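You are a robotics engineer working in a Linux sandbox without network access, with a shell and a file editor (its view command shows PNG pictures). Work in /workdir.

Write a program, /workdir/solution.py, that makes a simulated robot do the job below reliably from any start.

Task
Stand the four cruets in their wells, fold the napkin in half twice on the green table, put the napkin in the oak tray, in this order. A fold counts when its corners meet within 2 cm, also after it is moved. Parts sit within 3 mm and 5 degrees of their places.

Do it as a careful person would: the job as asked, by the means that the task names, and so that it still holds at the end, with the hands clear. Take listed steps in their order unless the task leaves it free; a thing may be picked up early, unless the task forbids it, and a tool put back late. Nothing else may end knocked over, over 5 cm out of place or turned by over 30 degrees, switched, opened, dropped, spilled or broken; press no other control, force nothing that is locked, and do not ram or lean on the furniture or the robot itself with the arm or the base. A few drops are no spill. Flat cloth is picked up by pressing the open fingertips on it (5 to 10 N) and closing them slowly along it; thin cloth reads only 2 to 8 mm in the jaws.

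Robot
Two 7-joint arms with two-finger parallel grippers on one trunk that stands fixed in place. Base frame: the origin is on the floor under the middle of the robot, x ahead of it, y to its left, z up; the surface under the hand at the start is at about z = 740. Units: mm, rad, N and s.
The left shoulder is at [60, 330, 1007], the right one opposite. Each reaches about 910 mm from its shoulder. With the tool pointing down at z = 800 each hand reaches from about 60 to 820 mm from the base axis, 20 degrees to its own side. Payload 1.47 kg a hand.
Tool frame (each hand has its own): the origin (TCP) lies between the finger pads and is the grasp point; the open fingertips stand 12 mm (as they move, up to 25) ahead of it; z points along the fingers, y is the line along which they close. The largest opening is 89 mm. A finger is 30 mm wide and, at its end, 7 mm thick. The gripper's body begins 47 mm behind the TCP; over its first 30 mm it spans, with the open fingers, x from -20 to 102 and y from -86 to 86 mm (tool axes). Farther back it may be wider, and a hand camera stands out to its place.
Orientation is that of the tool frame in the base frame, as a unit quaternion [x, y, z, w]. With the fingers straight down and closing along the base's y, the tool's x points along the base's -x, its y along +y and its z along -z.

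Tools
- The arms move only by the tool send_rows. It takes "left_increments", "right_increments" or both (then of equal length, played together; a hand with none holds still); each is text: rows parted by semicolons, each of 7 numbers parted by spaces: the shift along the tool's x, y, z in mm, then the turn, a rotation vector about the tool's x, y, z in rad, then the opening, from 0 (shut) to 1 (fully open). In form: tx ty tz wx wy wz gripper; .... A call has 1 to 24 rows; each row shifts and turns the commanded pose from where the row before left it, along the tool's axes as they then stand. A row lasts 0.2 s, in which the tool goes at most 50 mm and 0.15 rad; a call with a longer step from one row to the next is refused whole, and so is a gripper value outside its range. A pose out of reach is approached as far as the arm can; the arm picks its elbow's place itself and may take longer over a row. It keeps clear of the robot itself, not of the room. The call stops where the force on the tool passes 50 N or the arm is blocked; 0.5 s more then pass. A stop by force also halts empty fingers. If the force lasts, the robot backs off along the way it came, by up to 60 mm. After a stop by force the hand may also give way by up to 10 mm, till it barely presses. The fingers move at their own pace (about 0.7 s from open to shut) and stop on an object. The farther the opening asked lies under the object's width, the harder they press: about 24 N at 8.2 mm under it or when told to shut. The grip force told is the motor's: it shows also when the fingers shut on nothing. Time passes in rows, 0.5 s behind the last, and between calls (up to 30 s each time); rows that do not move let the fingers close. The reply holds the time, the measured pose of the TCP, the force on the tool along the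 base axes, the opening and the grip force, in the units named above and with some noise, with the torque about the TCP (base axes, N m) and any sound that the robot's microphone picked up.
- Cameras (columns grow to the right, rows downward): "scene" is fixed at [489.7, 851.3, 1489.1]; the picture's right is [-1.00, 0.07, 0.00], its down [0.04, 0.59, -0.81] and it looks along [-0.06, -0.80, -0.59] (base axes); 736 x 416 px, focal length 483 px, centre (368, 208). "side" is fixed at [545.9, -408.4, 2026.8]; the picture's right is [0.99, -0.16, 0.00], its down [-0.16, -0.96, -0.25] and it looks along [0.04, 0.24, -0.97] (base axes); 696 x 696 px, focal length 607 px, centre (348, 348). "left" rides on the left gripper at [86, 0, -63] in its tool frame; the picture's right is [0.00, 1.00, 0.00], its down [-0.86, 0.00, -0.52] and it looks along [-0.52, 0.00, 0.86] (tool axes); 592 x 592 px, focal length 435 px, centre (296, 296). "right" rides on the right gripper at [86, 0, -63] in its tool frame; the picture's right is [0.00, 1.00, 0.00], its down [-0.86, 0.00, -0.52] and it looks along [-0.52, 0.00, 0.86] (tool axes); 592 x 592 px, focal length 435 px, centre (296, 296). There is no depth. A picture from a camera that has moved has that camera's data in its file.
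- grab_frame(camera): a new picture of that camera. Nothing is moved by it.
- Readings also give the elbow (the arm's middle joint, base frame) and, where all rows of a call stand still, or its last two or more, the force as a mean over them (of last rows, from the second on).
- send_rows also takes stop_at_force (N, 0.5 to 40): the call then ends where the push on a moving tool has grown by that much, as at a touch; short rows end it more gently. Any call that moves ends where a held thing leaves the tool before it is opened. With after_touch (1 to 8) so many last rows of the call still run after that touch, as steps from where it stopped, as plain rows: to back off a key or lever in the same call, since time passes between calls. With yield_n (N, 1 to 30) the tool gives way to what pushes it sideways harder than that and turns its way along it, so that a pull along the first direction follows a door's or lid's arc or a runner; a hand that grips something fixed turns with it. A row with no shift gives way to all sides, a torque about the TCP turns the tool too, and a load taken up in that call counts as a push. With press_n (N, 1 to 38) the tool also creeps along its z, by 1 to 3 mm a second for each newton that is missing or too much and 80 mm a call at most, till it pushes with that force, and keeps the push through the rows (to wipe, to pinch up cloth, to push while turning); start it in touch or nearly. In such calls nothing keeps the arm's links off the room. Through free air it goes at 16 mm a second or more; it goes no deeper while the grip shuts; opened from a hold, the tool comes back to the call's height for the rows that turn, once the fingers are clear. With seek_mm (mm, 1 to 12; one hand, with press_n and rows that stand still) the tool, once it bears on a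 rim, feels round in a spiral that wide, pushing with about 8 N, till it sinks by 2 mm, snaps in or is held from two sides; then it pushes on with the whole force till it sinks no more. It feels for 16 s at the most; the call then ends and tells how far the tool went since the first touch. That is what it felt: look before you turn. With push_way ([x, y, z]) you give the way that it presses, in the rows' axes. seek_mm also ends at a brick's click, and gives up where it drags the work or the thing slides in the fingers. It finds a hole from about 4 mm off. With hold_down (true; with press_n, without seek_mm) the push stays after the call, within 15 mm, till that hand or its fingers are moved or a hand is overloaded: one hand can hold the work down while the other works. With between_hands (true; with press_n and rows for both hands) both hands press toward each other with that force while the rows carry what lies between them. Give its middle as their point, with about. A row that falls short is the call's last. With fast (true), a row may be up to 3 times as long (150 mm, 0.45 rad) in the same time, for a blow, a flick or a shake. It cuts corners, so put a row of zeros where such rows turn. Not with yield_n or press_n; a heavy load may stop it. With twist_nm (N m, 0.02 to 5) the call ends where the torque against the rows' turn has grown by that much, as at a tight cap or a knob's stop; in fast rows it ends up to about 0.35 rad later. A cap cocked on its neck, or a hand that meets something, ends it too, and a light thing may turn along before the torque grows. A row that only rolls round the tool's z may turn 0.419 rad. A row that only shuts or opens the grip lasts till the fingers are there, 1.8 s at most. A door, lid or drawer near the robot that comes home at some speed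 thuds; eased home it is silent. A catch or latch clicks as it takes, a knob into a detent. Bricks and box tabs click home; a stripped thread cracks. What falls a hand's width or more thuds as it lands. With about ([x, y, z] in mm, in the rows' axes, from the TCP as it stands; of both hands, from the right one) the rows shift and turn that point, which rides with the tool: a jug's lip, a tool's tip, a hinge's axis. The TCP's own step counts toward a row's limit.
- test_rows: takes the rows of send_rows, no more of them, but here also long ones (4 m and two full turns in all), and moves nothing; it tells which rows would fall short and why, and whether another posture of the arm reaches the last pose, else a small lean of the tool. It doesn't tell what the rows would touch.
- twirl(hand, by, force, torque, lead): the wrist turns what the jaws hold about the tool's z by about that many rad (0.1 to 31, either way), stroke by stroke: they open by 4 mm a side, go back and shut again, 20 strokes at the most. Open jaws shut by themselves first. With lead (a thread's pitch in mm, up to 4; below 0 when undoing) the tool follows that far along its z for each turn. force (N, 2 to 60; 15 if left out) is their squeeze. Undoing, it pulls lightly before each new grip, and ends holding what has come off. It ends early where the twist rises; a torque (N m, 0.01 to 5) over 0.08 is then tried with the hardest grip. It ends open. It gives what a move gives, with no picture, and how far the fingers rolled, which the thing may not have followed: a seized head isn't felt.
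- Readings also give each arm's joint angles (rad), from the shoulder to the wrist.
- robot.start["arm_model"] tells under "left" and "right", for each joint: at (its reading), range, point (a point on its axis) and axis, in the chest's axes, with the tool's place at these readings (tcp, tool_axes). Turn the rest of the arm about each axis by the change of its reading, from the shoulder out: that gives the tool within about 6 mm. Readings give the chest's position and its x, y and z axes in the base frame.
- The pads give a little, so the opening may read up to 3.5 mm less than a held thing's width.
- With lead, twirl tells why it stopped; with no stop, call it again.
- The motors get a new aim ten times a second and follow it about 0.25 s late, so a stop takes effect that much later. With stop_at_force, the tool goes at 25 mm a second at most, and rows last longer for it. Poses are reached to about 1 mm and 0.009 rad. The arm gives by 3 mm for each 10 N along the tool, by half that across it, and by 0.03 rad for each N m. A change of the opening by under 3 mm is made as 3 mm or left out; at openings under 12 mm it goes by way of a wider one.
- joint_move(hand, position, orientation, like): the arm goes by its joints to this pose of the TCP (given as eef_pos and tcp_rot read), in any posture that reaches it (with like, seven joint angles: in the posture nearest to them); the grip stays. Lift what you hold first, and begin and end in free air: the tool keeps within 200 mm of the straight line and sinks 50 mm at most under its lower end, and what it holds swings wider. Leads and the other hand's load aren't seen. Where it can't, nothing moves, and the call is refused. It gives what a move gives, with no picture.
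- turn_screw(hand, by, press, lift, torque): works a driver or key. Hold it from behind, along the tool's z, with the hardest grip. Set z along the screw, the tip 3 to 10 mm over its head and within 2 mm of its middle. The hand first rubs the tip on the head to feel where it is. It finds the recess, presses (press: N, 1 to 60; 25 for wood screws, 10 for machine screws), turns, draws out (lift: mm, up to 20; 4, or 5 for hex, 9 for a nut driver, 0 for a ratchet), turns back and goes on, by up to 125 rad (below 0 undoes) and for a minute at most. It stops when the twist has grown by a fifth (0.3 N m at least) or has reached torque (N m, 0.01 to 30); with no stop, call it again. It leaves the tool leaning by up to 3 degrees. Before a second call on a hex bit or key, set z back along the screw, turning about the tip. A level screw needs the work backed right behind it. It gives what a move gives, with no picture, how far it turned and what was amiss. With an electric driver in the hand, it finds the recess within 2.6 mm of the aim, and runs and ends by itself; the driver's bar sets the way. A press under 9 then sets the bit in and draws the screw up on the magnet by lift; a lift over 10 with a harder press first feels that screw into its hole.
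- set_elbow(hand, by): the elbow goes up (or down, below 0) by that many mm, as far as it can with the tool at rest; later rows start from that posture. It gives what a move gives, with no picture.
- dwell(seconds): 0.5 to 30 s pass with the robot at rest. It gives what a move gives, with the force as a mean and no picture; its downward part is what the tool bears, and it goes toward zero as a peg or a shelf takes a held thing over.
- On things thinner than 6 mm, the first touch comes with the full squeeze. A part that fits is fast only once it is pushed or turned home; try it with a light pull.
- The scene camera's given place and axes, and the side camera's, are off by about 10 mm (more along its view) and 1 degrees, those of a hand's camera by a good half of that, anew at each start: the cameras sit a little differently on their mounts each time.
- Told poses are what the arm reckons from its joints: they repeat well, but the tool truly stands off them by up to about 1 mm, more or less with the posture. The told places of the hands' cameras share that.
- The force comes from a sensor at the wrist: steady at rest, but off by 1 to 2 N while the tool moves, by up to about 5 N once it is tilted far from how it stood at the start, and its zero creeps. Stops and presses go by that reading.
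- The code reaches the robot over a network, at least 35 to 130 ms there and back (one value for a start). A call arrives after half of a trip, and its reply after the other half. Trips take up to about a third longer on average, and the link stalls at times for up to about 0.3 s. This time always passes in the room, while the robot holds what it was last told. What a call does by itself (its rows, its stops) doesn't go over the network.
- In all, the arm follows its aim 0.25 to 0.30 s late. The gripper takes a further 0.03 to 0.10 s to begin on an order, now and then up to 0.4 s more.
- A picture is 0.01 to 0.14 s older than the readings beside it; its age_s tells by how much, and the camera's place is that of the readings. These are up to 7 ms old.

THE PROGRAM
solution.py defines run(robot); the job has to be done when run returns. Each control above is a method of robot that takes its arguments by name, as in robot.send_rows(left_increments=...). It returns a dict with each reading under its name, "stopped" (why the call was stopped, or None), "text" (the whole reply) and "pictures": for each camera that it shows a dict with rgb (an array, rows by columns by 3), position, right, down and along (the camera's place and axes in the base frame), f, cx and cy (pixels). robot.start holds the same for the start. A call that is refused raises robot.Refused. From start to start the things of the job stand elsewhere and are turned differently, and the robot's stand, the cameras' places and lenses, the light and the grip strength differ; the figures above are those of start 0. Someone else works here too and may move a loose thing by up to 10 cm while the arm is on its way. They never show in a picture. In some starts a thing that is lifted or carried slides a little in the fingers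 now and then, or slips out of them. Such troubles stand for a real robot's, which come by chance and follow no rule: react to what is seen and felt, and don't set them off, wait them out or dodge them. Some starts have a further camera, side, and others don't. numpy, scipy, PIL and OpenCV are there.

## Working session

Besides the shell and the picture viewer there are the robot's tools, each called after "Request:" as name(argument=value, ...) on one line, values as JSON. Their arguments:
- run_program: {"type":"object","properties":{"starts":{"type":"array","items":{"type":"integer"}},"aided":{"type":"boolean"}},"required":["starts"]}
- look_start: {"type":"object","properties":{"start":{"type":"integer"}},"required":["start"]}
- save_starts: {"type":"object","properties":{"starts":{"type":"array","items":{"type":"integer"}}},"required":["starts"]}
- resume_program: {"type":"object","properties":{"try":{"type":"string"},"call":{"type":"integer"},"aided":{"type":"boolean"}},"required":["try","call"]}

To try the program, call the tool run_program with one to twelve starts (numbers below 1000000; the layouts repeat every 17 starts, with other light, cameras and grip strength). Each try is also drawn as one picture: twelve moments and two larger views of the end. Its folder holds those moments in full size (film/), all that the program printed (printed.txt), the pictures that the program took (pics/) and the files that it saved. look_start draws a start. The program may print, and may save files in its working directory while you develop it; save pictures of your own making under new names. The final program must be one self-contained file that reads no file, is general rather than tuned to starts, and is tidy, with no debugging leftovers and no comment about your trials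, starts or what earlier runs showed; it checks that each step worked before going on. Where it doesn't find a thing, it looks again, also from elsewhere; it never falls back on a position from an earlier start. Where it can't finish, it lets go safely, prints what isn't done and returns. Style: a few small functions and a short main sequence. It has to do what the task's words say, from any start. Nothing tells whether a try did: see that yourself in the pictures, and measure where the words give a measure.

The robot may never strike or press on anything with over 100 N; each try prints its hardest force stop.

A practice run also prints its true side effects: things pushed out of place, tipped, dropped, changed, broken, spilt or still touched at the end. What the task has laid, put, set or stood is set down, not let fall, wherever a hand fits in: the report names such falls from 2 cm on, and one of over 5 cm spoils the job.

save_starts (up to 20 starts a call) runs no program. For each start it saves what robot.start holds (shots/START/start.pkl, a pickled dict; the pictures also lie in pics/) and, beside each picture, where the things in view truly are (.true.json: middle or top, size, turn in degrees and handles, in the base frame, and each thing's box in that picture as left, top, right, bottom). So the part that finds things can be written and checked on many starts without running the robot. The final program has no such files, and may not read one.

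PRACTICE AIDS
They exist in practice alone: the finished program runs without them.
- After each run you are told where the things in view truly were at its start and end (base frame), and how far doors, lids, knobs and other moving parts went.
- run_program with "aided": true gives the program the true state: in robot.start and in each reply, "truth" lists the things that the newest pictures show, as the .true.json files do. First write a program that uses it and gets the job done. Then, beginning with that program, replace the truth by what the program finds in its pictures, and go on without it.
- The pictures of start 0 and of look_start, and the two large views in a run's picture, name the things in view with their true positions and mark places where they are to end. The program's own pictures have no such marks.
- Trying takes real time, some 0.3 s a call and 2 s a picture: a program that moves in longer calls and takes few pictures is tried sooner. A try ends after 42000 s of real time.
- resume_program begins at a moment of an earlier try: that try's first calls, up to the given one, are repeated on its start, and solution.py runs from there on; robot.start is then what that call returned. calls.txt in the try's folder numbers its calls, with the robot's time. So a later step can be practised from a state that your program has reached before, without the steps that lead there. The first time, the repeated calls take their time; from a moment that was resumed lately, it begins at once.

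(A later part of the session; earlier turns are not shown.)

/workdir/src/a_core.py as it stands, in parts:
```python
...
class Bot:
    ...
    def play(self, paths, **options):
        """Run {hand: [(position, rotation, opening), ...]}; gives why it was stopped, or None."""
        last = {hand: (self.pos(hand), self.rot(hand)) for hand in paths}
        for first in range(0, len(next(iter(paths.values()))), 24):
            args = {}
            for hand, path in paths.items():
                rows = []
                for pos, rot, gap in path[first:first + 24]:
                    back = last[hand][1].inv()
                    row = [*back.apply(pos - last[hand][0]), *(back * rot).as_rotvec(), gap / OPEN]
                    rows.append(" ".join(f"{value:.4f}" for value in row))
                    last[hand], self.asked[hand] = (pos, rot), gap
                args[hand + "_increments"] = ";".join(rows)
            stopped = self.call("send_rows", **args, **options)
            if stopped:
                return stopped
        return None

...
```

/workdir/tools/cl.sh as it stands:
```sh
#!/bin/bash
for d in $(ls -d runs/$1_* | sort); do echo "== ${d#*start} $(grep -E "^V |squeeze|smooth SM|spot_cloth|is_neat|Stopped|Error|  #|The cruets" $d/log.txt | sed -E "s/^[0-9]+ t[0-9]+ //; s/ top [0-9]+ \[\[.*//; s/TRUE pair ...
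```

```bash
cd /workdir; tools/cl.sh 039 75; for d in runs/039_*; do grep -h "  #" $d/log.txt | cut -c1-200 | head -3; done
```

```text
== 3516 V dent 0.5 45 -70;[326 336 331 340.] 0.88 T 339 335 all 475;[351 338 347 340.] 0.56 T 339 293 all 463; 0.0 1.9;[322 332 332 341.] 0.62 T 339 286 all 460;SM;[325 333 334 322.] 0.57 T 321 318 all 472;[332 331 333 322.] 0.55 T 321 318 all 472;SM;[324 337 326 332.] 0.75 T 332 332 all 476;SM;[320 328 319 326.] 0.72 T 329 332 all 480;SM;[336 327 330 336.] 0.82 T 337 333 all 479; 1.9 1.9;[337 171 339 174.] 0.98 T 4 5 all 339;ok; 3.3 4.1;[323 168 320 167.] 0.95 T 2 3 all 320;SM;[339 160 337 168.] 0.91 T 1 3 all 336; 3.3 4.1;[169 168 172 168.] 0.95 T 11 4 all 15;ok;
== 3518 V miss;[316 338 326 341.] 0.89 T 339 336 all 469;SM;[334 332 333 338.] 0.93 T 337 337 all 479; 2.1 2.1;[334 317 335 321.] 0.96 T 318 318 all 466;  # 65 REFUSED joint_move it found no way there; nothing moved;  # 66 91.9 ['smooth'] ['right hand out of reach, approached as far as the ;  # 75 106.2 ['release'] ['right hand out of reach, approached as far as th;SM;  # 79 112.5 ['find_napkin'] ['right hand out of reach, approached as far a;[338 331 334 339.] 0.93 T 338 334 all 477; 2.1 2.1;[336 168 341 171.] 0.94 T 4 2 all 340;ok; 2.1 3.2;[322 165 318 170.] 0.86 T 3 1 all 316;SM;[339 166 340 169.] 0.96 T 2 0 all 338; 3.2 4.4;[172 169 171 167.] 0.96 T 10 1 all 12;ok;
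== 3521 V dent 0.3 35 -90;[325 337 332 340.] 0.90 T 339 336 all 475;[334 341 291 339.] 0.82 T 339 331 all 468;SM;[337 322 302 319.] 0.78 T 334 325 all 468;SM;[329 315 333 335.] 0.84 T 333 330 all 478;SM;[335 315 320 336.] 0.81 T 334 333 all 479;SM;[336 329 332 333.] 0.93 T 334 336 all 480; 2.1 2.1;[337 165 341 175.] 0.92 T 7 6 all 341;ok; 1.6 3.9;[320 162 318 172.] 0.81 T 3 10 all 317;SM;[337 169 340 158.] 0.86 T 3 4 all 339; 2.1 2.1;[323 156 326 171.] 0.74 T 7 35 all 326;SM;[338 151 340 170.] 0.83 T 4 36 all 339; 3.2 3.2;[170 201 196 161.] 0.84 T 28 48 all 50;is_neat False;Stopped the corners of the second fold do not meet;
== 3523 V miss;[325 339 332 341.] 0.85 T 339 335 all 475;SM;[335 334 329 338.] 0.89 T 336 338 all 478; 1.9 1.9;[335 314 334 319.] 0.94 T 317 317 all 465;SM;[336 328 334 339.] 0.89 T 338 333 all 479; 1.9 1.9;[336 167 341 170.] 0.97 T 4 5 all 341;ok; 3.2 4.3;[325 164 320 171.] 0.84 T 2 4 all 319;SM;[339 166 339 169.] 0.93 T 2 3 all 338; 3.2 3.5;[170 169 172 167.] 0.97 T 11 2 all 11;ok;
== 3525 V dent 0.7 50 -60;[327 337 332 341.] 0.89 T 339 336 all 475;[289 330 341 352.] 0.78 T 338 332 all 468;SM;[303 327 317 328.] 0.84 T 326 336 all 465;SM;[333 331 332 337.] 0.87 T 337 336 all 480; 2.1 2.1;[338 168 340 169.] 1.00 T 3 2 all 339;ok; 2.9 3.9;[325 169 318 166.] 0.90 T 1 2 all 318;SM;[339 164 337 167.] 0.92 T 1 2 all 336; 2.9 3.9;[169 169 170 169.] 0.96 T 10 1 all 12;ok;
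== 3527 V miss;[326 337 332 341.] 0.88 T 339 336 all 475;SM;[329 332 333 337.] 0.88 T 336 337 all 480; 2.2 2.2;[333 314 334 316.] 0.94 T 316 317 all 466;SM;[338 325 330 337.] 0.88 T 337 333 all 477; 2.2 2.2;[338 165 340 171.] 0.95 T 4 3 all 340;ok; 3.2 3.6;[325 168 318 170.] 0.78 T 3 2 all 318;SM;[338 163 339 169.] 0.93 T 3 2 all 339; 2.9 4.0;[170 169 172 167.] 0.96 T 7 1 all 10;ok;
== 3528 V dent 0.5 30 -110;[330 335 331 341.] 0.89 T 339 334 all 474;[339 331 313 342.] 0.82 T 339 328 all 475;SM;[319 321 332 336.] 0.76 T 334 328 all 480;SM;[333 332 327 331.] 0.84 T 331 334 all 477; 2.0 2.0;[336 166 343 175.] 0.93 T 5 6 all 340;ok; 2.4 2.0;[324 170 319 161.] 0.88 T 2 6 all 316;SM;[339 158 339 169.] 0.78 T 2 4 all 337; 2.0 3.7;[321 167 321 168.] 0.89 T 2 4 all 319;SM;[340 166 340 168.] 0.93 T 2 3 all 338; 2.0 2.4;[320 168 317 169.] 0.92 T 2 3 all 315;SM;[340 168 339 160.] 0.88 T 1 3 all 336; 2.0 2.4;[324 167 314 170.] 0.83 T 3 5 all 312;SM;[339 164 338 169.] 0.93 T 1 4 all 336; 2.0 4.1;[317 168 319 168.] 0.92 T 2 4 all 318;SM;[339 166 337 169.] 0.97 T 1 3 all 335; 2.7 4.4;[170 168 172 167.] 0.93 T 9 1 all 10;ok;
== 3530 V miss;[326 337 331 340.] 0.90 T 338 335 all 475;SM;[330 331 334 336.] 0.88 T 336 337 all 479; 2.0 2.0;[333 314 334 319.] 0.97 T 318 317 all 467;SM;[334 324 333 337.] 0.88 T 337 333 all 478; 2.0 2.0;[337 167 341 171.] 0.93 T 5 3 all 341;ok; 2.8 3.6;[325 167 321 169.] 0.82 T 3 3 all 320;SM;[338 165 339 169.] 0.93 T 4 3 all 339; 2.8 3.9;[169 169 171 168.] 0.96 T 11 2 all 15;ok;
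== 3533 V dent 0.6 60 -90;[326 337 331 339.] 0.88 T 339 335 all 475;[293 335 322 340.] 0.63 T 339 266 all 459;SM;[261 324 331 325.] 0.66 T 324 271 all 441;SM;[296 334 331 339.] 0.33 T 211 321 all 362;  # 76 REFUSED joint_move it found no way there; nothing moved;  # 77 109.2 ['find_napkin'] ['right hand out of reach, approached as far a;[291 319 311 352.] 0.23 T 211 321 all 362;  # 80 REFUSED joint_move it found no way there; nothing moved;  # 81 112.6 ['smooth'] ['right hand out of reach, approached as far as the;  # 84 118.1 ['bear_on'] ['right hand out of reach, approached as far as th;  # 85 120.0 ['bear_on'] ['right hand out of reach, approached as far as th;  # 87 123.6 ['smooth'] ['right hand out of reach, approached as far as the;  # 89 125.4 ['release'] ['right hand out of reach, approached as far as th;  # 90 126.9 ['release'] ['right hand out of reach, approached as far as th;SM;[274 326 319 353.] 0.32 T 211 321 all 362;  # 96 REFUSED joint_move it found no way there; nothing moved;  # 97 135.0 ['smooth'] ['right hand out of reach, approached as far as the;  # 100 140.4 ['bear_on'] ['right hand out of reach, approached as far as t;  # 101 141.4 ['bear_on'] ['right hand out of reach, approached as far as t;  # 103 144.4 ['smooth'] ['right hand out of reach, approached as far as th;  # 105 146.3 ['release'] ['right hand out of reach, approached as far as t;  # 106 147.8 ['release'] ['right hand out of reach, approached as far as t;SM;[294 315 313 353.] 0.32 T 211 321 all 362;  # 112 REFUSED joint_move it found no way there; nothing moved;  # 113 157.1 ['smooth'] ['right hand out of reach, approached as far as th;  # 116 162.8 ['bear_on'] ['right hand out of reach, approached as far as t;  # 117 163.8 ['bear_on'] ['right hand out of reach, approached as far as t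;  # 119 167.2 ['smooth'] ['right hand out of reach, approached as far as th;  # 121 169.8 ['release'] ['right hand out of reach, approached as far as t;  # 122 171.3 ['release'] ['right hand out of reach, approached as far as t;SM;[355 336 353 341.] 0.26 T 211 321 all 362; 1.7 0.0;  # 141 REFUSED joint_move it found no way there; nothing moved;  # 142 205.4 ['find_napkin'] ['right hand out of reach, approached as far ;[293 343 346 343.] 0.34 T 202 321 all 357;  # 145 REFUSED joint_move it found no way there; nothing moved;  # 146 208.1 ['smooth'] ['right hand out of reach, approached as far as th;  # 149 214.1 ['bear_on'] ['right hand out of reach, approached as far as t;  # 150 215.3 ['bear_on'] ['right hand out of reach, approached as far as t;  # 152 218.3 ['smooth'] ['right hand out of reach, approached as far as th;  # 154 220.1 ['release'] ['right hand out of reach, approached as far as t;  # 155 221.4 ['release'] ['right hand out of reach, approached as far as t;SM;  # 159 REFUSED joint_move it found no way there; nothing moved;  # 160 228.3 ['find_napkin'] ['right hand out of reach, approached as far ;[289 307 348 327.] 0.30 T 202 321 all 357;  # 162 REFUSED joint_move it found no way there; nothing moved;  # 163 230.6 ['smooth'] ['right hand out of reach, approached as far as th;  # 166 237.7 ['bear_on'] ['right hand out of reach, approached as far as t;  # 167 239.1 ['bear_on'] ['right hand out of reach, approached as far as t;  # 171 244.6 ['release'] ['right hand out of reach, approached as far as t;SM;[301 344 342 342.] 0.34 T 202 321 all 357;  # 178 REFUSED joint_move it found no way there; nothing moved;  # 179 254.2 ['smooth'] ['right hand out of reach, approached as far as th;  # 182 260.6 ['bear_on'] ['right hand out of reach, approached as far as t;  #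 183 262.1 ['bear_on'] ['right hand out of reach, approached as far as t;  # 185 265.4 ['smooth'] ['right hand out of reach, approached as far as th;  # 187 267.5 ['release'] ['right hand out of reach, approached as far as t;  # 188 268.9 ['release'] ['right hand out of reach, approached as far as t;SM;  # 191 REFUSED joint_move it found no way there; nothing moved;  # 192 274.7 ['find_napkin'] ['right hand out of reach, approached as far ;[285 320 321 347.] 0.31 T 202 321 all 357;  # 194 REFUSED joint_move it found no way there; nothing moved;  # 195 276.2 ['smooth'] ['right hand out of reach, approached as far as th;  # 198 282.4 ['bear_on'] ['right hand out of reach, approached as far as t;  # 199 283.5 ['bear_on'] ['right hand out of reach, approached as far as t;  # 201 287.1 ['smooth'] ['right hand out of reach, approached as far as th;  # 203 289.6 ['release'] ['right hand out of reach, approached as far as t;SM;[282 314 319 348.] 0.29 T 202 321 all 357;  # 210 REFUSED joint_move it found no way there; nothing moved;  # 211 299.0 ['smooth'] ['right hand out of reach, approached as far as th;  # 214 305.8 ['bear_on'] ['right hand out of reach, approached as far as t;  # 215 306.8 ['bear_on'] ['right hand out of reach, approached as far as t;  # 217 309.8 ['smooth'] ['right hand out of reach, approached as far as th;  # 219 311.8 ['release'] ['right hand out of reach, approached as far as t;  # 220 312.8 ['release'] ['right hand out of reach, approached as far as t;SM;  # 223 REFUSED joint_move it found no way there; nothing moved;[284 332 319 342.] 0.33 T 202 321 all 357; 2.3 0.0;[284 336 308 351.] 0.25 T 174 319 all 345;  # 245 REFUSED joint_move it found no way there; nothing moved;  # 246 365.2 ['smooth'] ['right hand out of reach, approached as far as th;  # 249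 371.5 ['bear_on'] ['right hand out of reach, approached as far as t;  # 250 373.1 ['bear_on'] ['right hand out of reach, approached as far as t;  # 252 375.7 ['smooth'] ['right hand out of reach, approached as far as th;  # 254 377.6 ['release'] ['right hand out of reach, approached as far as t;  # 255 379.3 ['release'] ['right hand out of reach, approached as far as t;SM;  # 258 REFUSED joint_move it found no way there; nothing moved;  # 259 386.3 ['find_napkin'] ['right hand out of reach, approached as far ;[277 327 311 337.] 0.31 T 174 319 all 345;  # 261 REFUSED joint_move it found no way there; nothing moved;  # 262 387.9 ['smooth'] ['right hand out of reach, approached as far as th;  # 264 REFUSED joint_move it found no way there; nothing moved;  # 265 392.8 ['smooth'] ['left hand out of reach, approached as far as the;  # 266 394.4 ['bear_on'] ['right hand out of reach, approached as far as t;  # 267 395.6 ['bear_on'] ['right hand out of reach, approached as far as t;  # 271 401.3 ['release'] ['right hand out of reach, approached as far as t;SM;[301 339 307 349.] 0.25 T 174 319 all 345;  # 279 REFUSED joint_move it found no way there; nothing moved;  # 280 414.1 ['smooth'] ['right hand out of reach, approached as far as th;  # 283 420.2 ['bear_on'] ['right hand out of reach, approached as far as t;  # 284 421.1 ['bear_on'] ['right hand out of reach, approached as far as t;  # 288 425.9 ['release'] ['right hand out of reach, approached as far as t;  # 289 427.4 ['release'] ['right hand out of reach, approached as far as t;SM;[308 330 313 332.] 0.22 T 174 319 all 345;  # 295 REFUSED joint_move it found no way there; nothing moved;  # 296 437.7 ['smooth'] ['right hand out of reach, approached as far as th;  # 299 444.8 ['bear_on'] ['right hand out of reach, approached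 as far as t;  # 300 445.8 ['bear_on'] ['right hand out of reach, approached as far as t;  # 302 449.0 ['smooth'] ['right hand out of reach, approached as far as th;  # 304 450.8 ['release'] ['right hand out of reach, approached as far as t;  # 305 452.1 ['release'] ['right hand out of reach, approached as far as t;SM;[306 334 300 349.] 0.23 T 174 319 all 345;  # 312 REFUSED joint_move it found no way there; nothing moved;  # 313 460.9 ['smooth'] ['right hand out of reach, approached as far as th;  # 316 466.9 ['bear_on'] ['right hand out of reach, approached as far as t;  # 317 467.9 ['bear_on'] ['right hand out of reach, approached as far as t;  # 319 470.9 ['smooth'] ['right hand out of reach, approached as far as th;  # 321 473.9 ['release'] ['right hand out of reach, approached as far as t;  # 322 475.2 ['release'] ['right hand out of reach, approached as far as t;SM;  # 325 REFUSED joint_move it found no way there; nothing moved;  # 326 481.3 ['find_napkin'] ['right hand out of reach, approached as far ;[296 327 304 336.] 0.27 T 174 319 all 345; 9.2 0.0;[305 347 297 345.] 0.24 T 157 319 all 331;SM;[282 341 315 347.] 0.23 T 169 327 all 347;  # 366 REFUSED joint_move it found no way there; nothing moved;  # 367 542.0 ['smooth'] ['right hand out of reach, approached as far as th;  # 371 548.4 ['bear_on'] ['right hand out of reach, approached as far as t;  # 372 549.3 ['bear_on'] ['right hand out of reach, approached as far as t;  # 374 552.0 ['smooth'] ['right hand out of reach, approached as far as th;  # 376 554.3 ['release'] ['right hand out of reach, approached as far as t;  # 377 555.3 ['release'] ['right hand out of reach, approached as far as t;SM;[286 355 307 342.] 0.27 T 169 327 all 347;  # 384 REFUSED joint_move it found no way there; nothing moved;  # 385 565.9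 ['smooth'] ['right hand out of reach, approached as far as th;  # 389 573.8 ['bear_on'] ['right hand out of reach, approached as far as t;  # 390 575.4 ['bear_on'] ['right hand out of reach, approached as far as t;  # 392 578.2 ['smooth'] ['right hand out of reach, approached as far as th;  # 394 579.8 ['release'] ['right hand out of reach, approached as far as t;  # 395 581.6 ['release'] ['right hand out of reach, approached as far as t;SM;[279 330 316 350.] 0.28 T 169 327 all 347;  # 402 REFUSED joint_move it found no way there; nothing moved;  # 403 592.7 ['smooth'] ['right hand out of reach, approached as far as th;  # 407 600.6 ['bear_on'] ['right hand out of reach, approached as far as t;  # 408 601.6 ['bear_on'] ['right hand out of reach, approached as far as t;  # 410 604.4 ['smooth'] ['right hand out of reach, approached as far as th;  # 412 606.2 ['release'] ['right hand out of reach, approached as far as t;  # 413 607.7 ['release'] ['right hand out of reach, approached as far as t;SM;[280 336 320 349.] 0.28 T 169 327 all 347;  # 420 REFUSED joint_move it found no way there; nothing moved;  # 421 618.4 ['smooth'] ['right hand out of reach, approached as far as th;  # 425 625.6 ['bear_on'] ['right hand out of reach, approached as far as t;  # 426 626.6 ['bear_on'] ['right hand out of reach, approached as far as t;  # 428 629.3 ['smooth'] ['right hand out of reach, approached as far as th;  # 430 631.1 ['release'] ['right hand out of reach, approached as far as t;  # 431 632.7 ['release'] ['right hand out of reach, approached as far as t;SM;[288 350 315 342.] 0.21 T 169 327 all 347; 3.3 0.0;Stopped the fingers get no hold of the napkin;
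== 3535 V miss;[314 336 325 339.] 0.89 T 339 336 all 469;SM;[331 331 329 335.] 0.94 T 335 335 all 476; 1.9 1.9;[330 313 333 316.] 0.94 T 315 315 all 463;  # 60 REFUSED joint_move it found no way there; nothing moved;  # 70 114.6 ['release'] ['right hand out of reach, approached as far as th;SM;  # 74 120.0 ['find_napkin'] ['right hand out of reach, approached as far a;[334 322 331 336.] 0.85 T 336 331 all 478;SM;[332 330 332 331.] 0.87 T 333 335 all 479; 1.9 1.9;[336 166 342 175.] 0.91 T 4 7 all 341;ok; 2.7 1.9;[322 168 328 166.] 0.94 T 2 12 all 327;SM;[338 165 340 166.] 0.88 T 1 6 all 339; 2.7 1.9;[323 168 322 160.] 0.86 T 4 6 all 322;SM;[336 165 340 165.] 0.82 T 4 5 all 340; 1.6 2.4;[319 162 320 169.] 0.86 T 4 6 all 320;SM;[337 165 339 163.] 0.86 T 4 6 all 339; 2.7 1.9;[323 168 323 165.] 0.87 T 1 4 all 321;SM;[337 161 337 167.] 0.86 T 1 3 all 337; 1.6 3.5;[318 167 320 168.] 0.90 T 2 4 all 321;SM;[337 165 337 166.] 0.88 T 1 2 all 337; 2.7 2.7;[324 168 320 169.] 0.89 T 1 4 all 320;SM;[337 155 336 168.] 0.83 T 1 3 all 337;Stopped the fingers do not get hold of both layers of the napkin;
== 3538 V dent 0.4 45 -50;[325 337 332 340.] 0.88 T 339 336 all 475;[311 335 318 340.] 0.65 T 338 283 all 456;SM;[331 330 319 335.] 0.86 T 332 328 all 478;SM;[333 319 320 335.] 0.78 T 334 328 all 479;SM;[337 333 335 337.] 0.96 T 336 339 all 479; 2.0 2.0;[337 166 340 169.] 0.95 T 4 5 all 339;ok; 2.9 3.5;[325 170 316 163.] 0.87 T 3 2 all 315;SM;[338 160 337 166.] 0.90 T 2 1 all 335; 3.3 3.5;[170 170 171 166.] 0.95 T 9 2 all 11;ok;
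== 3540 V miss;[329 336 330 339.] 0.84 T 339 335 all 475; 1.9 1.9;[332 318 334 324.] 0.84 T 319 318 all 465;SM;[336 333 335 338.] 1.00 T 337 336 all 480; 1.9 1.9;[336 166 343 169.] 0.97 T 5 6 all 342;ok; 3.5 3.5;[322 168 325 169.] 0.96 T 4 4 all 324;SM;[338 165 341 168.] 0.94 T 3 4 all 340; 2.9 2.6;[321 170 327 163.] 0.90 T 10 7 all 325;SM;[337 164 343 169.] 0.95 T 9 6 all 342; 3.2 1.9;[317 168 314 165.] 0.88 T 8 11 all 315;SM;[339 167 340 161.] 0.92 T 7 11 all 341; 3.2 2.6;[322 168 327 167.] 0.85 T 14 6 all 327;SM;[336 167 344 168.] 0.88 T 14 6 all 343; 3.2 1.9;[317 168 335 168.] 0.86 T 18 7 all 333;SM;[338 167 337 166.] 0.81 T 6 6 all 335; 1.9 1.9;[317 166 333 176.] 0.76 T 17 5 all 332;SM;[335 165 346 176.] 0.84 T 16 8 all 346;Stopped the fingers do not get hold of both layers of the napkin;
  # 65 REFUSED joint_move it found no way there; nothing moved
  # 66 91.9 ['smooth'] ['right hand out of reach, approached as far as the arm can: row 6 (row 6: the arm is stretched; short by 29.0 m'] 
  # 75 106.2 ['release'] ['right hand out of reach, approached as far as the arm can: row 2 (row 2: the arm is stretched; short by 10.0 m'] 
  # 76 REFUSED joint_move it found no way there; nothing moved
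  # 77 109.2 ['find_napkin'] ['right hand out of reach, approached as far as the arm can: row 2 (row 2: the arm is stretched; short by 9.0 mm'] 
  # 80 REFUSED joint_move it found no way there; nothing moved
  # 60 REFUSED joint_move it found no way there; nothing moved
  # 70 114.6 ['release'] ['right hand out of reach, approached as far as the arm can: row 3 (row 3: the arm is stretched; short by 10.0 m'] 
  # 74 120.0 ['find_napkin'] ['right hand out of reach, approached as far as the arm can: row 1 (row 1: the arm is stretched; short by 9.0 mm'] 
```

```bash
cd /workdir; grep -l "'V" dev/e*.py | tr '\n' ' '; for r in 013 014 016 018; do echo "--- $r"; f=$(ls -d runs/${r}_* | head -1)/solution.py; awk '/^def _run/{p=1} p' $f | tail -32 | cut -c1-200 | head -34; done | head -120
```

```text
dev/e10.py dev/e11.py dev/e12.py dev/e19.py dev/e25.py dev/e9.py --- 013
--- 014
--- 016
def _run(robot):
    k=startno()//17-145
    tf=[0,10][k%2]; tilt=[8,14][k//2%2]; c=[3,7,12][k//4%3]; op,F,rows=46,10,6
    print('V tf',tf,'tilt',tilt,'c',c)
    bot=Bot(robot); C=first(bot,-1.5)
    yaw=heading_of(C[1]+C[2]-C[0]-C[3])-90; u=unit(yaw); edge=at((C[0]+C[1])/2,TABLE+1)
    rots={LEFT:down(yaw+180,tf,yaw+180),RIGHT:down(yaw,tilt,yaw)}
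    near=edge+u*(c+15*np.cos(np.radians(tilt)))+UP*15*np.sin(np.radians(tilt)); far=edge+u*(150-(c-3 if tf else 0))+UP*(1+15*np.sin(np.radians(tf)))
    spots={LEFT:(far,rots[LEFT],0),RIGHT:(near,rots[RIGHT],0)}
    bot.swing(LEFT, far + [30, 200, 190], down(yaw+180), -180); bot.swing(RIGHT, near + UP * 130, down(yaw), -35); bot.go(LEFT, far + UP * 130)
    pinch_t(bot,spots,op,F,rows); bot.look(RIGHT); print(_nap())
    mid=(far+near)/2; w=norm((far-near)[:2])/2+1
    lay_t(bot,{h:mid+[w*SIDE[h],-40,0] for h in SIDE},{LEFT:down(180,tf,180),RIGHT:down(0,tilt,0)},-90,15)
    bot.go(LEFT, bot.pos(LEFT) + [0, 350, 30]); true_nap(bot,mid+[0,30,0])
--- 018
def _run(robot):
    global GRAB,EDGE,PRESS
    k=startno()//17-175
    GRAB=[(-17,4,4,0,6),(-24,4,4,0,6),(-20,20,0,0,6),(-28,14,-28,6,8),(-28,14,-14,4,8),(-40,6,-10,0,8)][k%6]
    print('V',GRAB)
    bot,scene=Bot(robot),Scene(); measure_tray(bot,scene); fold_once(bot,scene)
    EDGE,PRESS=16,8
    real=globals()['pinch']
    globals()['pinch']=lambda b,sp,o,f,r,l: real(b,sp,o,f,r,{LEFT:99,RIGHT:99})
    lay_pack(bot,scene); globals()['pinch']=real
    EDGE,PRESS=2,16; find_napkin(bot, scene, STRIP, scene.napkin.mean(axis=0))
    if lay_strip(bot,scene,True) and is_neat(bot,scene,STRIP) and lay_pack(bot,scene): is_neat(bot,scene,PACK)
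```

```bash
cd /workdir; for d in runs/018_*; do echo $(basename $d | cut -c10-) $(grep -E "^V|squeeze" $d/log.txt | sed -E "s/^[0-9]+ t[0-9]+ //; s/squeeze//; s/\('[lr]', ([0-9.]+), [0-9.]+\)/\1/g" | tr '\n' ';' | cut -c1-200); done; for s in 3535 3540 3528; do grep -E "\['(pinch|bear_on)'\]" runs/039_start$s/all.txt | sed -E 's/ el \[[^]]*\] q \[[^]]*\]//g; s/send_rows//; s/F \[([^,]*), ([^,]*), ([^]]*)\]/F\3/g' | grep -B2 "'pinch'" | tail -12 | cut -c1-170; done
```

```text
2978 V (-17, 4, 4, 0, 6); 2.0 2.0; 3.1 4.5; 0.0 0.0;
3000 V (-24, 4, 4, 0, 6); 2.0 2.0; 3.2 2.0; 2.0 2.0; 3.2 4.1;
3023 V (-20, 20, 0, 0, 6); 2.0 2.0; 2.8 2.5; 0.0 2.0;
3030 V (-28, 14, -28, 6, 8); 2.2 2.2; 2.9 2.2; 0.0 8.3;
3051 V (-28, 14, -14, 4, 8); 2.0 2.0; 2.9 4.1; 1.7 1.7; 2.3 2.9;
3074 V (-40, 6, -10, 0, 8); 1.9 1.9; 3.2 2.4; 0.0 4.3;
3081 V (-17, 4, 4, 0, 6); 1.9 1.9; 2.7 1.9; 0.0 0.0;
3097 V (-24, 4, 4, 0, 6); 2.0 2.0; 2.8 2.5; 0.0 5.3;
3125 V (-20, 20, 0, 0, 6); 2.0 2.0; 3.2 2.9; 2.0 2.0;
3132 V (-28, 14, -28, 6, 8); 1.9 1.9; 3.2 4.0; 0.0 0.0;
3148 V (-28, 14, -14, 4, 8); 2.0 2.0; 2.8 2.5; 1.5 4.0; 2.0 2.0;
3170 V (-40, 6, -10, 0, 8); 2.1 2.1; 2.7 4.0; 12.0 2.1;
--
241 442.6 ['bear_on']  l [590.5, 0.5, 768.2] F0.7 gap 48.3 0.1 r [456.1, 18.1, 770.0] F-0.7 gap 48.3 0.0
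242 444.4 ['bear_on']  l [592.3, -1.8, 763.7] F13.1 gap 49.1 2.4 r [460.6, 20.8, 766.6] F13.8 gap 48.9 3.2
243 452.0 ['pinch']  l [592.5, -1.8, 766.2] F15.8 gap 7.6 6.7 r [461.8, 21.2, 768.5] F17.1 gap 7.6 3.9
--
280 511.6 ['bear_on']  l [593.2, -5.9, 767.9] F0.4 gap 48.3 0.0 r [460.9, 20.8, 770.1] F-0.4 gap 48.3 0.0
281 513.4 ['bear_on']  l [594.6, -8.4, 764.4] F15.6 gap 48.9 3.3 r [465.8, 23.8, 766.2] F11.8 gap 49.7 2.3
282 525.7 ['pinch']  l [595.4, -8.1, 766.2] F15.6 gap 7.3 3.3 r [466.3, 24.5, 768.4] F15.1 gap 3.5 28.1
--
322 592.3 ['bear_on']  l [596.2, -10.4, 767.7] F0.4 gap 48.1 0.1 r [462.7, 18.6, 769.9] F-0.9 gap 47.5 0.0
323 593.5 ['bear_on']  l [597.4, -12.4, 764.3] F15.2 gap 49.1 3.1 r [466.6, 21.0, 766.8] F14.2 gap 48.9 2.8
324 601.5 ['pinch']  l [598.4, -13.0, 766.6] F16.5 gap 8.1 3.4 r [468.5, 21.3, 768.6] F15.5 gap 8.1 2.9
--
217 417.4 ['bear_on']  l [592.2, 0.1, 767.8] F0.1 gap 48.3 0.1 r [456.6, 12.7, 769.7] F-0.1 gap 48.3 0.0
218 419.2 ['bear_on']  l [593.1, -1.4, 763.5] F14.6 gap 49.6 2.8 r [460.8, 15.0, 767.1] F13.9 gap 49.3 2.8
219 431.6 ['pinch']  l [594.3, -1.7, 765.9] F16.9 gap 7.7 4.0 r [461.7, 17.3, 768.6] F15.3 gap 2.6 15.3
--
256 490.1 ['bear_on']  l [596.2, -6.0, 767.8] F0.2 gap 47.7 0.1 r [457.2, 14.7, 769.1] F-0.3 gap 48.0 0.0
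257 491.4 ['bear_on']  l [597.3, -7.9, 764.0] F14.0 gap 49.3 3.0 r [462.1, 16.7, 767.0] F15.6 gap 49.9 3.4
258 499.0 ['pinch']  l [598.2, -8.1, 765.8] F16.8 gap 7.0 2.5 r [463.5, 16.8, 769.0] F15.2 gap 6.7 3.8
--
297 563.3 ['bear_on']  l [598.1, -9.2, 768.9] F0.0 gap 47.7 0.1 r [462.3, 12.6, 770.3] F-0.7 gap 48.3 0.1
298 565.1 ['bear_on']  l [598.8, -10.4, 763.8] F14.6 gap 49.3 2.7 r [466.7, 14.5, 766.8] F14.7 gap 49.3 2.8
299 572.5 ['pinch']  l [600.3, -11.0, 766.2] F15.0 gap 8.0 3.4 r [468.7, 16.6, 768.4] F16.7 gap 1.9 13.9
--
221 381.3 ['bear_on']  l [571.4, 6.3, 767.2] F0.5 gap 48.3 0.0 r [436.5, 22.2, 770.5] F-0.1 gap 47.6 0.0
222 383.1 ['bear_on']  l [572.6, 4.2, 764.4] F15.4 gap 49.0 2.8 r [439.5, 24.1, 766.9] F15.7 gap 49.3 3.3
223 390.6 ['pinch']  l [573.9, 4.4, 766.6] F16.5 gap 8.2 4.1 r [441.5, 24.4, 768.8] F16.4 gap 7.5 2.9
--
261 455.3 ['bear_on']  l [566.6, 0.5, 768.2] F0.6 gap 49.0 0.0 r [433.0, 31.1, 769.8] F0.2 gap 49.0 0.0
262 457.0 ['bear_on']  l [568.5, -1.8, 764.3] F15.8 gap 49.0 2.9 r [437.9, 34.0, 766.2] F13.9 gap 49.6 3.6
263 469.4 ['pinch']  l [569.6, -1.5, 766.5] F15.0 gap 7.5 3.1 r [439.2, 35.0, 768.5] F17.1 gap 4.1 17.5
--
302 536.0 ['bear_on']  l [571.1, -3.6, 767.9] F0.9 gap 48.3 0.1 r [435.4, 29.0, 768.7] F0.2 gap 49.0 0.0
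303 538.0 ['bear_on']  l [572.5, -4.5, 764.5] F13.5 gap 48.3 2.5 r [441.5, 31.8, 766.1] F12.8 gap 49.6 2.4
304 540.8 ['pinch']  l [573.0, -5.9, 766.2] F15.8 gap 2.7 27.9 r [442.1, 33.1, 768.4] F16.8 gap 4.4 27.8
```

```bash
cd /workdir; for d in runs/015_* runs/016_*; do echo "$(grep '^V' $d/log.txt) | $(grep -E 'gap' $d/all.txt | grep -E ' l .* r ' | sed -E 's/ el \[[^]]*\] q \[[^]]*\]//g' | awk '{for(i=1;i<=NF;i++) if($i=="gap") printf "%s/", $(i+1); printf " "}' | tr ' ' '\n' | grep -E '^[0-9]\.[0-9]/[0-9]\.[0-9]/' | tail -4 | tr '\n' ' ') | $(grep END $d/log.txt | sed -E 's/.*TRUE//; s/ top.*//')"; done
```

```text
V s 6 tilt 8 c -5 | 2.8/2.4/ 2.8/2.4/ 2.8/2.4/ 2.8/2.4/  |  pairs 31 8 all 39
V s 10 tilt 8 c -5 | 2.0/2.0/ 2.0/2.0/ 2.0/2.0/ 1.5/2.0/  |  pairs 81 165 all 166
V s 6 tilt 14 c -5 | 6.8/2.1/ 3.1/2.1/ 3.1/2.1/ 3.1/2.1/  |  pairs 93 80 all 93
V s 10 tilt 14 c -5 | 2.6/5.9/ 2.6/2.3/ 2.6/2.3/ 2.6/2.0/  |  pairs 19 17 all 20
V s 6 tilt 8 c -2 | 3.7/4.4/ 2.7/4.4/ 2.7/4.4/ 2.7/4.4/  |  pairs 15 1 all 15
V s 10 tilt 8 c -2 | 2.8/4.0/ 2.8/4.0/ 2.8/4.0/ 2.8/4.0/  |  pairs 13 2 all 14
V s 6 tilt 14 c -2 | 2.7/4.1/ 2.7/3.6/ 2.7/3.6/ 2.7/3.6/  |  pairs 12 4 all 14
V s 10 tilt 14 c -2 | 2.9/7.2/ 2.9/4.0/ 2.9/4.0/ 2.9/4.0/  |  pairs 12 2 all 13
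V s 6 tilt 8 c 1 | 5.1/4.8/ 2.9/4.5/ 2.9/4.5/ 2.9/4.5/  |  pairs 10 3 all 11
V s 10 tilt 8 c 1 | 2.3/7.3/ 2.3/4.4/ 2.3/4.4/ 2.3/4.4/  |  pairs 11 2 all 11
V s 6 tilt 14 c 1 | 2.9/5.1/ 2.9/3.6/ 2.9/3.6/ 2.9/3.6/  |  pairs 13 2 all 13
V s 10 tilt 14 c 1 | 2.9/6.8/ 2.9/3.6/ 2.9/3.6/ 2.9/3.6/  |  pairs 7 2 all 9
V tf 0 tilt 8 c 3 | 2.7/6.1/ 2.7/2.1/ 2.7/2.1/ 2.7/2.1/  |  pairs 77 95 all 107
V tf 10 tilt 8 c 3 | 2.9/4.3/ 2.9/3.6/ 2.9/3.6/ 2.9/3.6/  |  pairs 10 2 all 11
V tf 0 tilt 14 c 3 | 3.6/8.5/ 3.6/4.0/ 3.6/4.0/ 3.6/4.0/  |  pairs 9 2 all 9
V tf 10 tilt 14 c 3 | 2.9/6.4/ 2.9/4.0/ 2.9/4.0/ 2.9/4.0/  |  pairs 11 3 all 13
V tf 0 tilt 8 c 7 | 2.9/4.9/ 2.9/2.0/ 2.9/2.0/ 3.2/2.0/  |  pairs 99 103 all 119
V tf 10 tilt 8 c 7 | 5.5/4.3/ 3.2/4.3/ 3.2/4.3/ 3.2/4.3/  |  pairs 11 3 all 12
V tf 0 tilt 14 c 7 | 7.7/4.3/ 2.9/4.3/ 2.9/4.3/ 2.9/4.3/  |  pairs 14 5 all 16
V tf 10 tilt 14 c 7 | 3.6/6.8/ 3.2/2.5/ 3.2/2.5/ 3.6/2.5/  |  pairs 87 100 all 104
V tf 0 tilt 8 c 12 | 2.9/2.0/ 2.9/2.0/ 2.9/2.0/ 2.9/2.0/  |  pairs 103 108 all 160
V tf 10 tilt 8 c 12 | 2.7/2.4/ 2.7/2.4/ 2.7/2.4/ 3.2/2.4/  |  pairs 13 5 all 18
V tf 0 tilt 14 c 12 | 2.9/2.5/ 2.9/2.5/ 2.9/2.5/ 2.9/2.9/  |  pairs 14 12 all 22
V tf 10 tilt 14 c 12 | 6.1/2.7/ 2.7/2.7/ 2.7/2.7/ 3.1/2.7/  |  pairs 12 2 all 14
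```

```bash
cd /workdir && wc -l src/*.py && cat src/g_cloth_steps.py
```

```text
  219 src/a_core.py
   75 src/b_view.py
  116 src/c_tray.py
  149 src/d_cruet.py
   43 src/e_cloth.py
  365 src/f_cruet_steps.py
  229 src/g_cloth_steps.py
 1196 total


# ---------------------------------------------------------------- the napkin

WHOLE, STRIP, PACK = (NAPKIN, NAPKIN), (NAPKIN / 2, NAPKIN), (NAPKIN / 2, NAPKIN / 2)
FOLDING_PLACE = np.array([570.0, 10.0])     # of the first crease: there both hands reach all of the strip


def find_napkin(bot, scene, size):
    """Look at the napkin from the robot's side, until it lies in the middle of the view."""
    guess = on_tray(scene.tray, 20, 360, TABLE) if scene.napkin is None else scene.napkin.mean(axis=0)
    guesses = [guess, guess + [0, 170, 0], guess - [0, 170, 0], guess + [120, 0, 0]]
    for _ in range(6):
        middle = guesses.pop(0)
        view = bot.look_from(RIGHT, at(middle - [130, 0, 0], 1120), 0)
        corners, share = spot_cloth(view, size, TABLE + 2)
        if corners is not None and norm((corners.mean(axis=0) - middle)[:2]) < 50:
            scene.napkin, scene.straight = corners, share
            return
        if corners is not None:
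            guesses.insert(0, corners.mean(axis=0))
        if not guesses:
            break
    raise Failed("the napkin is not to be seen")


def squeeze(bot, hands):
    """Fingers that bear on the table may stop short of their full force: let them take hold anew."""
    for _ in range(4):
        anew = {hand: [(bot.pos(hand), bot.rot(hand), gap) for gap in (bot.gap(hand) + 5, 0, 0)]
                for hand in hands if bot.now[hand + "_grasp_force"] < 15}
        if anew:
            bot.play(anew)


def bear_on(bot, spots, opening, force):
    """Come down until the fingertips press on the cloth, at {hand: (point, rotation, ...)}."""
    for above in (40, 3):
        bot.line({hand: (point - rot.apply([0, 0, tip(opening)]) + UP * above, rot, opening)
                  for hand, (point, rot, *_) in spots.items()}, step=25)
    bot.grip(spots, [opening] * 3, press_n=force)


def pinch(bot, spots, opening, force, rows, least):
    """Press the open fingertips on the cloth and close them along it; tells whether they hold enough of it.

    spots is {hand: (point, rotation, how far the hand shifts while it closes)}, least is {hand: thickness}."""
    def place(hand, gap):
        point, rot, shift = spots[hand]
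        return point + shift * (1 - gap / opening) - rot.apply([0, 0, tip(gap)])
    bear_on(bot, spots, opening, force)
    bot.play({hand: [(bot.pos(hand) + place(hand, gap) - place(hand, opening) + [0.1 * (-1) ** row, 0, 0],
                      bot.rot(hand), gap) for row, gap in enumerate([*np.linspace(opening, 0, rows + 1)[1:], 0])]
              for hand in spots}, press_n=force)
    squeeze(bot, spots)
    if all(least[hand] <= bot.gap(hand) < 9 for hand in spots):
        return True
    release(bot, spots, UP * 40)
    return False


def release(bot, hands, away):
    """Open the fingers, draw them off the cloth and lift them."""
    for _ in range(2):
        if not bot.line({hand: (bot.pos(hand) + UP * 3, None, 24) for hand in hands}):
            break
    bot.line({hand: (bot.pos(hand) + away, None, 24) for hand in hands}, step=30)
    upright = {hand: down(heading_of(bot.rot(hand).apply([-1, 0, 0]))) for hand in hands}
    bot.line({hand: (at(bot.pos(hand), ALOFT), upright[hand], OPEN) for hand in hands})


def lay(bot, ends, rots, heading, lean):
    """Lift the cloth by its middle line so that it hangs doubled, draw it down on the table and let go."""
    paths = {hand: [] for hand in ends}
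    for t in np.linspace(0, 1, 13):
        ahead, height = (np.interp(t, [0, 0.4, 0.92, 1], way) for way in ([-235, -135, -14, 0], [162, 140, 15, 10]))
        trailing = Rot.from_rotvec(unit(heading + 90) * np.radians(lean * max(0, t - 0.3) / 0.7))
        for hand, end in ends.items():
            rot = trailing * rots[hand]
            paths[hand].append((end + unit(heading) * ahead + UP * height - rot.apply([0, 0, 25]), rot, 0))
    bot.line({hand: (bot.pos(hand) + UP * 176, None, None) for hand in ends}, step=30)
    bot.line({hand: (path[0][0] + UP * 14, path[0][1], None) for hand, path in paths.items()}, step=30)
    bot.play(paths)
    release(bot, ends, UP * 60 + unit(heading) * 35)


def is_neat(scene, size):
    """Where the corners do not meet, the outline is crooked or not the size of the folded napkin."""
    return scene.straight > 0.8 and np.abs(excess(scene.napkin, size)).max() < 12


def span(bot, right, left, inside):
    """Bring the hands over the two ends of a line across the napkin; gives their spots on it."""
    spots = {hand: (at(end - unit(heading_of(outward)) * inside, TABLE + 1), down(heading_of(outward)), 0)
             for hand, end, outward in ((RIGHT, right, right - left), (LEFT, left, left - right))}
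    for hand, (point, rot, _) in spots.items():
        bot.swing(hand, at(point, ALOFT), rot)
    return spots


def smooth(bot, scene, size):
    """Bear on both ends of the shorter diagonal and stroke outward, by as much as it is too short."""
    right, left = min(scene.napkin[[0, 2]], scene.napkin[[3, 1]], key=lambda ends: norm(ends[1] - ends[0]))
    stroke = unit(heading_of(left - right)) * np.clip(norm(size) + 4 - norm(left - right), 8, 50) / 2
    bear_on(bot, span(bot, right, left, 55), 24, 5)
    bot.line({hand: (bot.pos(hand) + stroke * SIDE[hand], None, None) for hand in SIDE}, step=3, press_n=5)
    release(bot, SIDE, UP * 40)


def flatten(bot, scene, size):
    """Look at the napkin, and smooth it for as long as ridges make it too short or too narrow."""
    find_napkin(bot, scene, size)
    for _ in range(5):
        if excess(scene.napkin, size).reshape(2, 2).mean(axis=0).min() > -9:
            return
        smooth(bot, scene, size)
        find_napkin(bot, scene, size)


def lay_strip(bot, scene):
    """Take the napkin at both ends of its middle line and lay it down as a strip."""
    far_right, far_left, near_left, near_right = scene.napkin
    spots = span(bot, (far_right + near_right) / 2, (far_left + near_left) / 2, 24)
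    if not pinch(bot, spots, 46, 6, 10, {LEFT: 1.0, RIGHT: 1.0}):
        return False
    crease = at(np.maximum(FOLDING_PLACE, scene.tray[:2] + [30, 330]), TABLE)
    lay(bot, {hand: crease + [0, 145 * SIDE[hand], 0] for hand in SIDE}, {LEFT: down(90), RIGHT: down(-90)}, 0, 25)
    scene.napkin = np.array([crease - [65, 0, 0]] * 4)
    return True


def fold_once(bot, scene):
    for _ in range(4):
        flatten(bot, scene, WHOLE)
        if lay_strip(bot, scene):
            flatten(bot, scene, STRIP)
            if is_neat(scene, STRIP):
                return
            raise Failed("the corners of the first fold do not meet")
    raise Failed("the fingers get no hold of the napkin")


def lay_pack(bot, scene):
    """Take the strip across its middle and lay it down doubled.

    On the open edge the fingertips lean and bear with their corners, so that they gather the lower layer too."""
    far_right, far_left, near_left, near_right = scene.napkin
    yaw = heading_of(far_left + near_left - far_right - near_right) - 90
    middle, half = scene.napkin.mean(axis=0), np.mean(lengths(scene.napkin)[1::2]) / 2
    far, near = middle + unit(yaw) * (half - 18), middle - unit(yaw) * (half - 16.5) + UP * 2.5
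    spots = {LEFT: (far, down(yaw + 180), 0), RIGHT: (near, down(yaw, 14, yaw), 0)}
    bot.swing(LEFT, far + [30, 200, 190], down(yaw + 180), -180)
    bot.swing(RIGHT, near + UP * 130, down(yaw), -35)
    bot.go(LEFT, far + UP * 130)
    held = pinch(bot, spots, 48, 16, 6, {LEFT: 2.25, RIGHT: 3.2})
    if held:
        ends = {hand: at(middle + [(norm(far - near) / 2 + 1) * SIDE[hand], -40, 0], TABLE) for hand in SIDE}
        lay(bot, ends, {LEFT: down(180), RIGHT: down(0, 14, 0)}, -90, 15)
        scene.napkin = scene.napkin + [0, 30, 0]
    bot.go(LEFT, bot.pos(LEFT) + [0, 350, 30])
    return held


def fold_again(bot, scene):
    for _ in range(6):
        if lay_pack(bot, scene):
            find_napkin(bot, scene, PACK)
            if is_neat(scene, PACK):
                return
            raise Failed("the corners of the second fold do not meet")
        flatten(bot, scene, STRIP)
    raise Failed("the fingers do not get hold of both layers of the napkin")


def take_pack(bot, scene):
    """The right hand takes the folded napkin by its last crease, and lifts that a little."""
    for _ in range(4):
        far_right, _, _, near_right = scene.napkin
        inward = unit(heading_of(far_right - near_right) + 90)
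        point, rot = at((far_right + near_right) / 2 + inward * 5, TABLE + 4), down(heading_of(inward) + 90)
        bot.swing(RIGHT, at(point, ALOFT), rot, 120)
        if pinch(bot, {RIGHT: (point, rot, inward * 25)}, 50, 12, 10, {RIGHT: 2.6}):
            bot.go(RIGHT, at(bot.pos(RIGHT) - inward * 10, TABLE + 50), step=20)
            return
        find_napkin(bot, scene, PACK)
    raise Failed("the fingers get no hold of the folded napkin")


def put_in_tray(bot, scene):
    """Draw the folded napkin over the rim and into the compartment."""
    find_tray(bot, scene)
    take_pack(bot, scene)
    for left, z in ((190, TABLE + 90), (60, TABLE + 90), (-65, TABLE + 50)):
        bot.go(RIGHT, on_tray(scene.tray, COMPARTMENT_AHEAD + 2, left, z), down(scene.tray[2] + 180), step=20)
    onward = unit(scene.tray[2] - 90)
    bot.go(RIGHT, bot.pos(RIGHT) + onward * 10, None, 30, step=5)
    bot.go(RIGHT, bot.pos(RIGHT) + onward * 15 + UP * 40, step=10)
    bot.go(RIGHT, on_tray(scene.tray, 20, 100, ALOFT), None, OPEN, step=30)
    view = bot.look_from(RIGHT, on_tray(scene.tray, 70, 100, 1080), -90, PARK[RIGHT][2])
    corners, _ = spot_cloth(view, PACK, FLOOR + 4)
    if corners is None or norm(corners.mean(axis=0) - on_tray(scene.tray, COMPARTMENT_AHEAD, 0, FLOOR)) > 35:
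        raise Failed("the napkin does not lie in the compartment")


# ---------------------------------------------------------------- the job

STEPS = ((stand_cruets, "stand the cruets in their wells"), (fold_once, "fold the napkin in half"),
         (fold_again, "fold it in half again"), (put_in_tray, "put it in the tray"))


def let_go(bot):
    """Set down what the hands may hold, and lift them clear."""
    for hand in SIDE:
        if bot.asked[hand] == 0 and bot.gap(hand) > 1:
            bot.go(hand, at(bot.pos(hand), TABLE + 35), stop_at_force=5)
        bot.grip([hand], [min(OPEN, bot.gap(hand) + 20)])
        bot.go(hand, at(bot.pos(hand), max(ALOFT, bot.pos(hand)[2])))


def run(robot):
    bot, scene = Bot(robot), Scene()
    for index, (step, _) in enumerate(STEPS):
        try:
            step(bot, scene)
        except (Failed, robot.Refused) as trouble:
            let_go(bot)
            print(f"Stopped: {trouble}. Not done: {'; '.join(name for _, name in STEPS[index:])}.")
            return
    print("The cruets stand in their wells and the folded napkin lies in the tray.")
```

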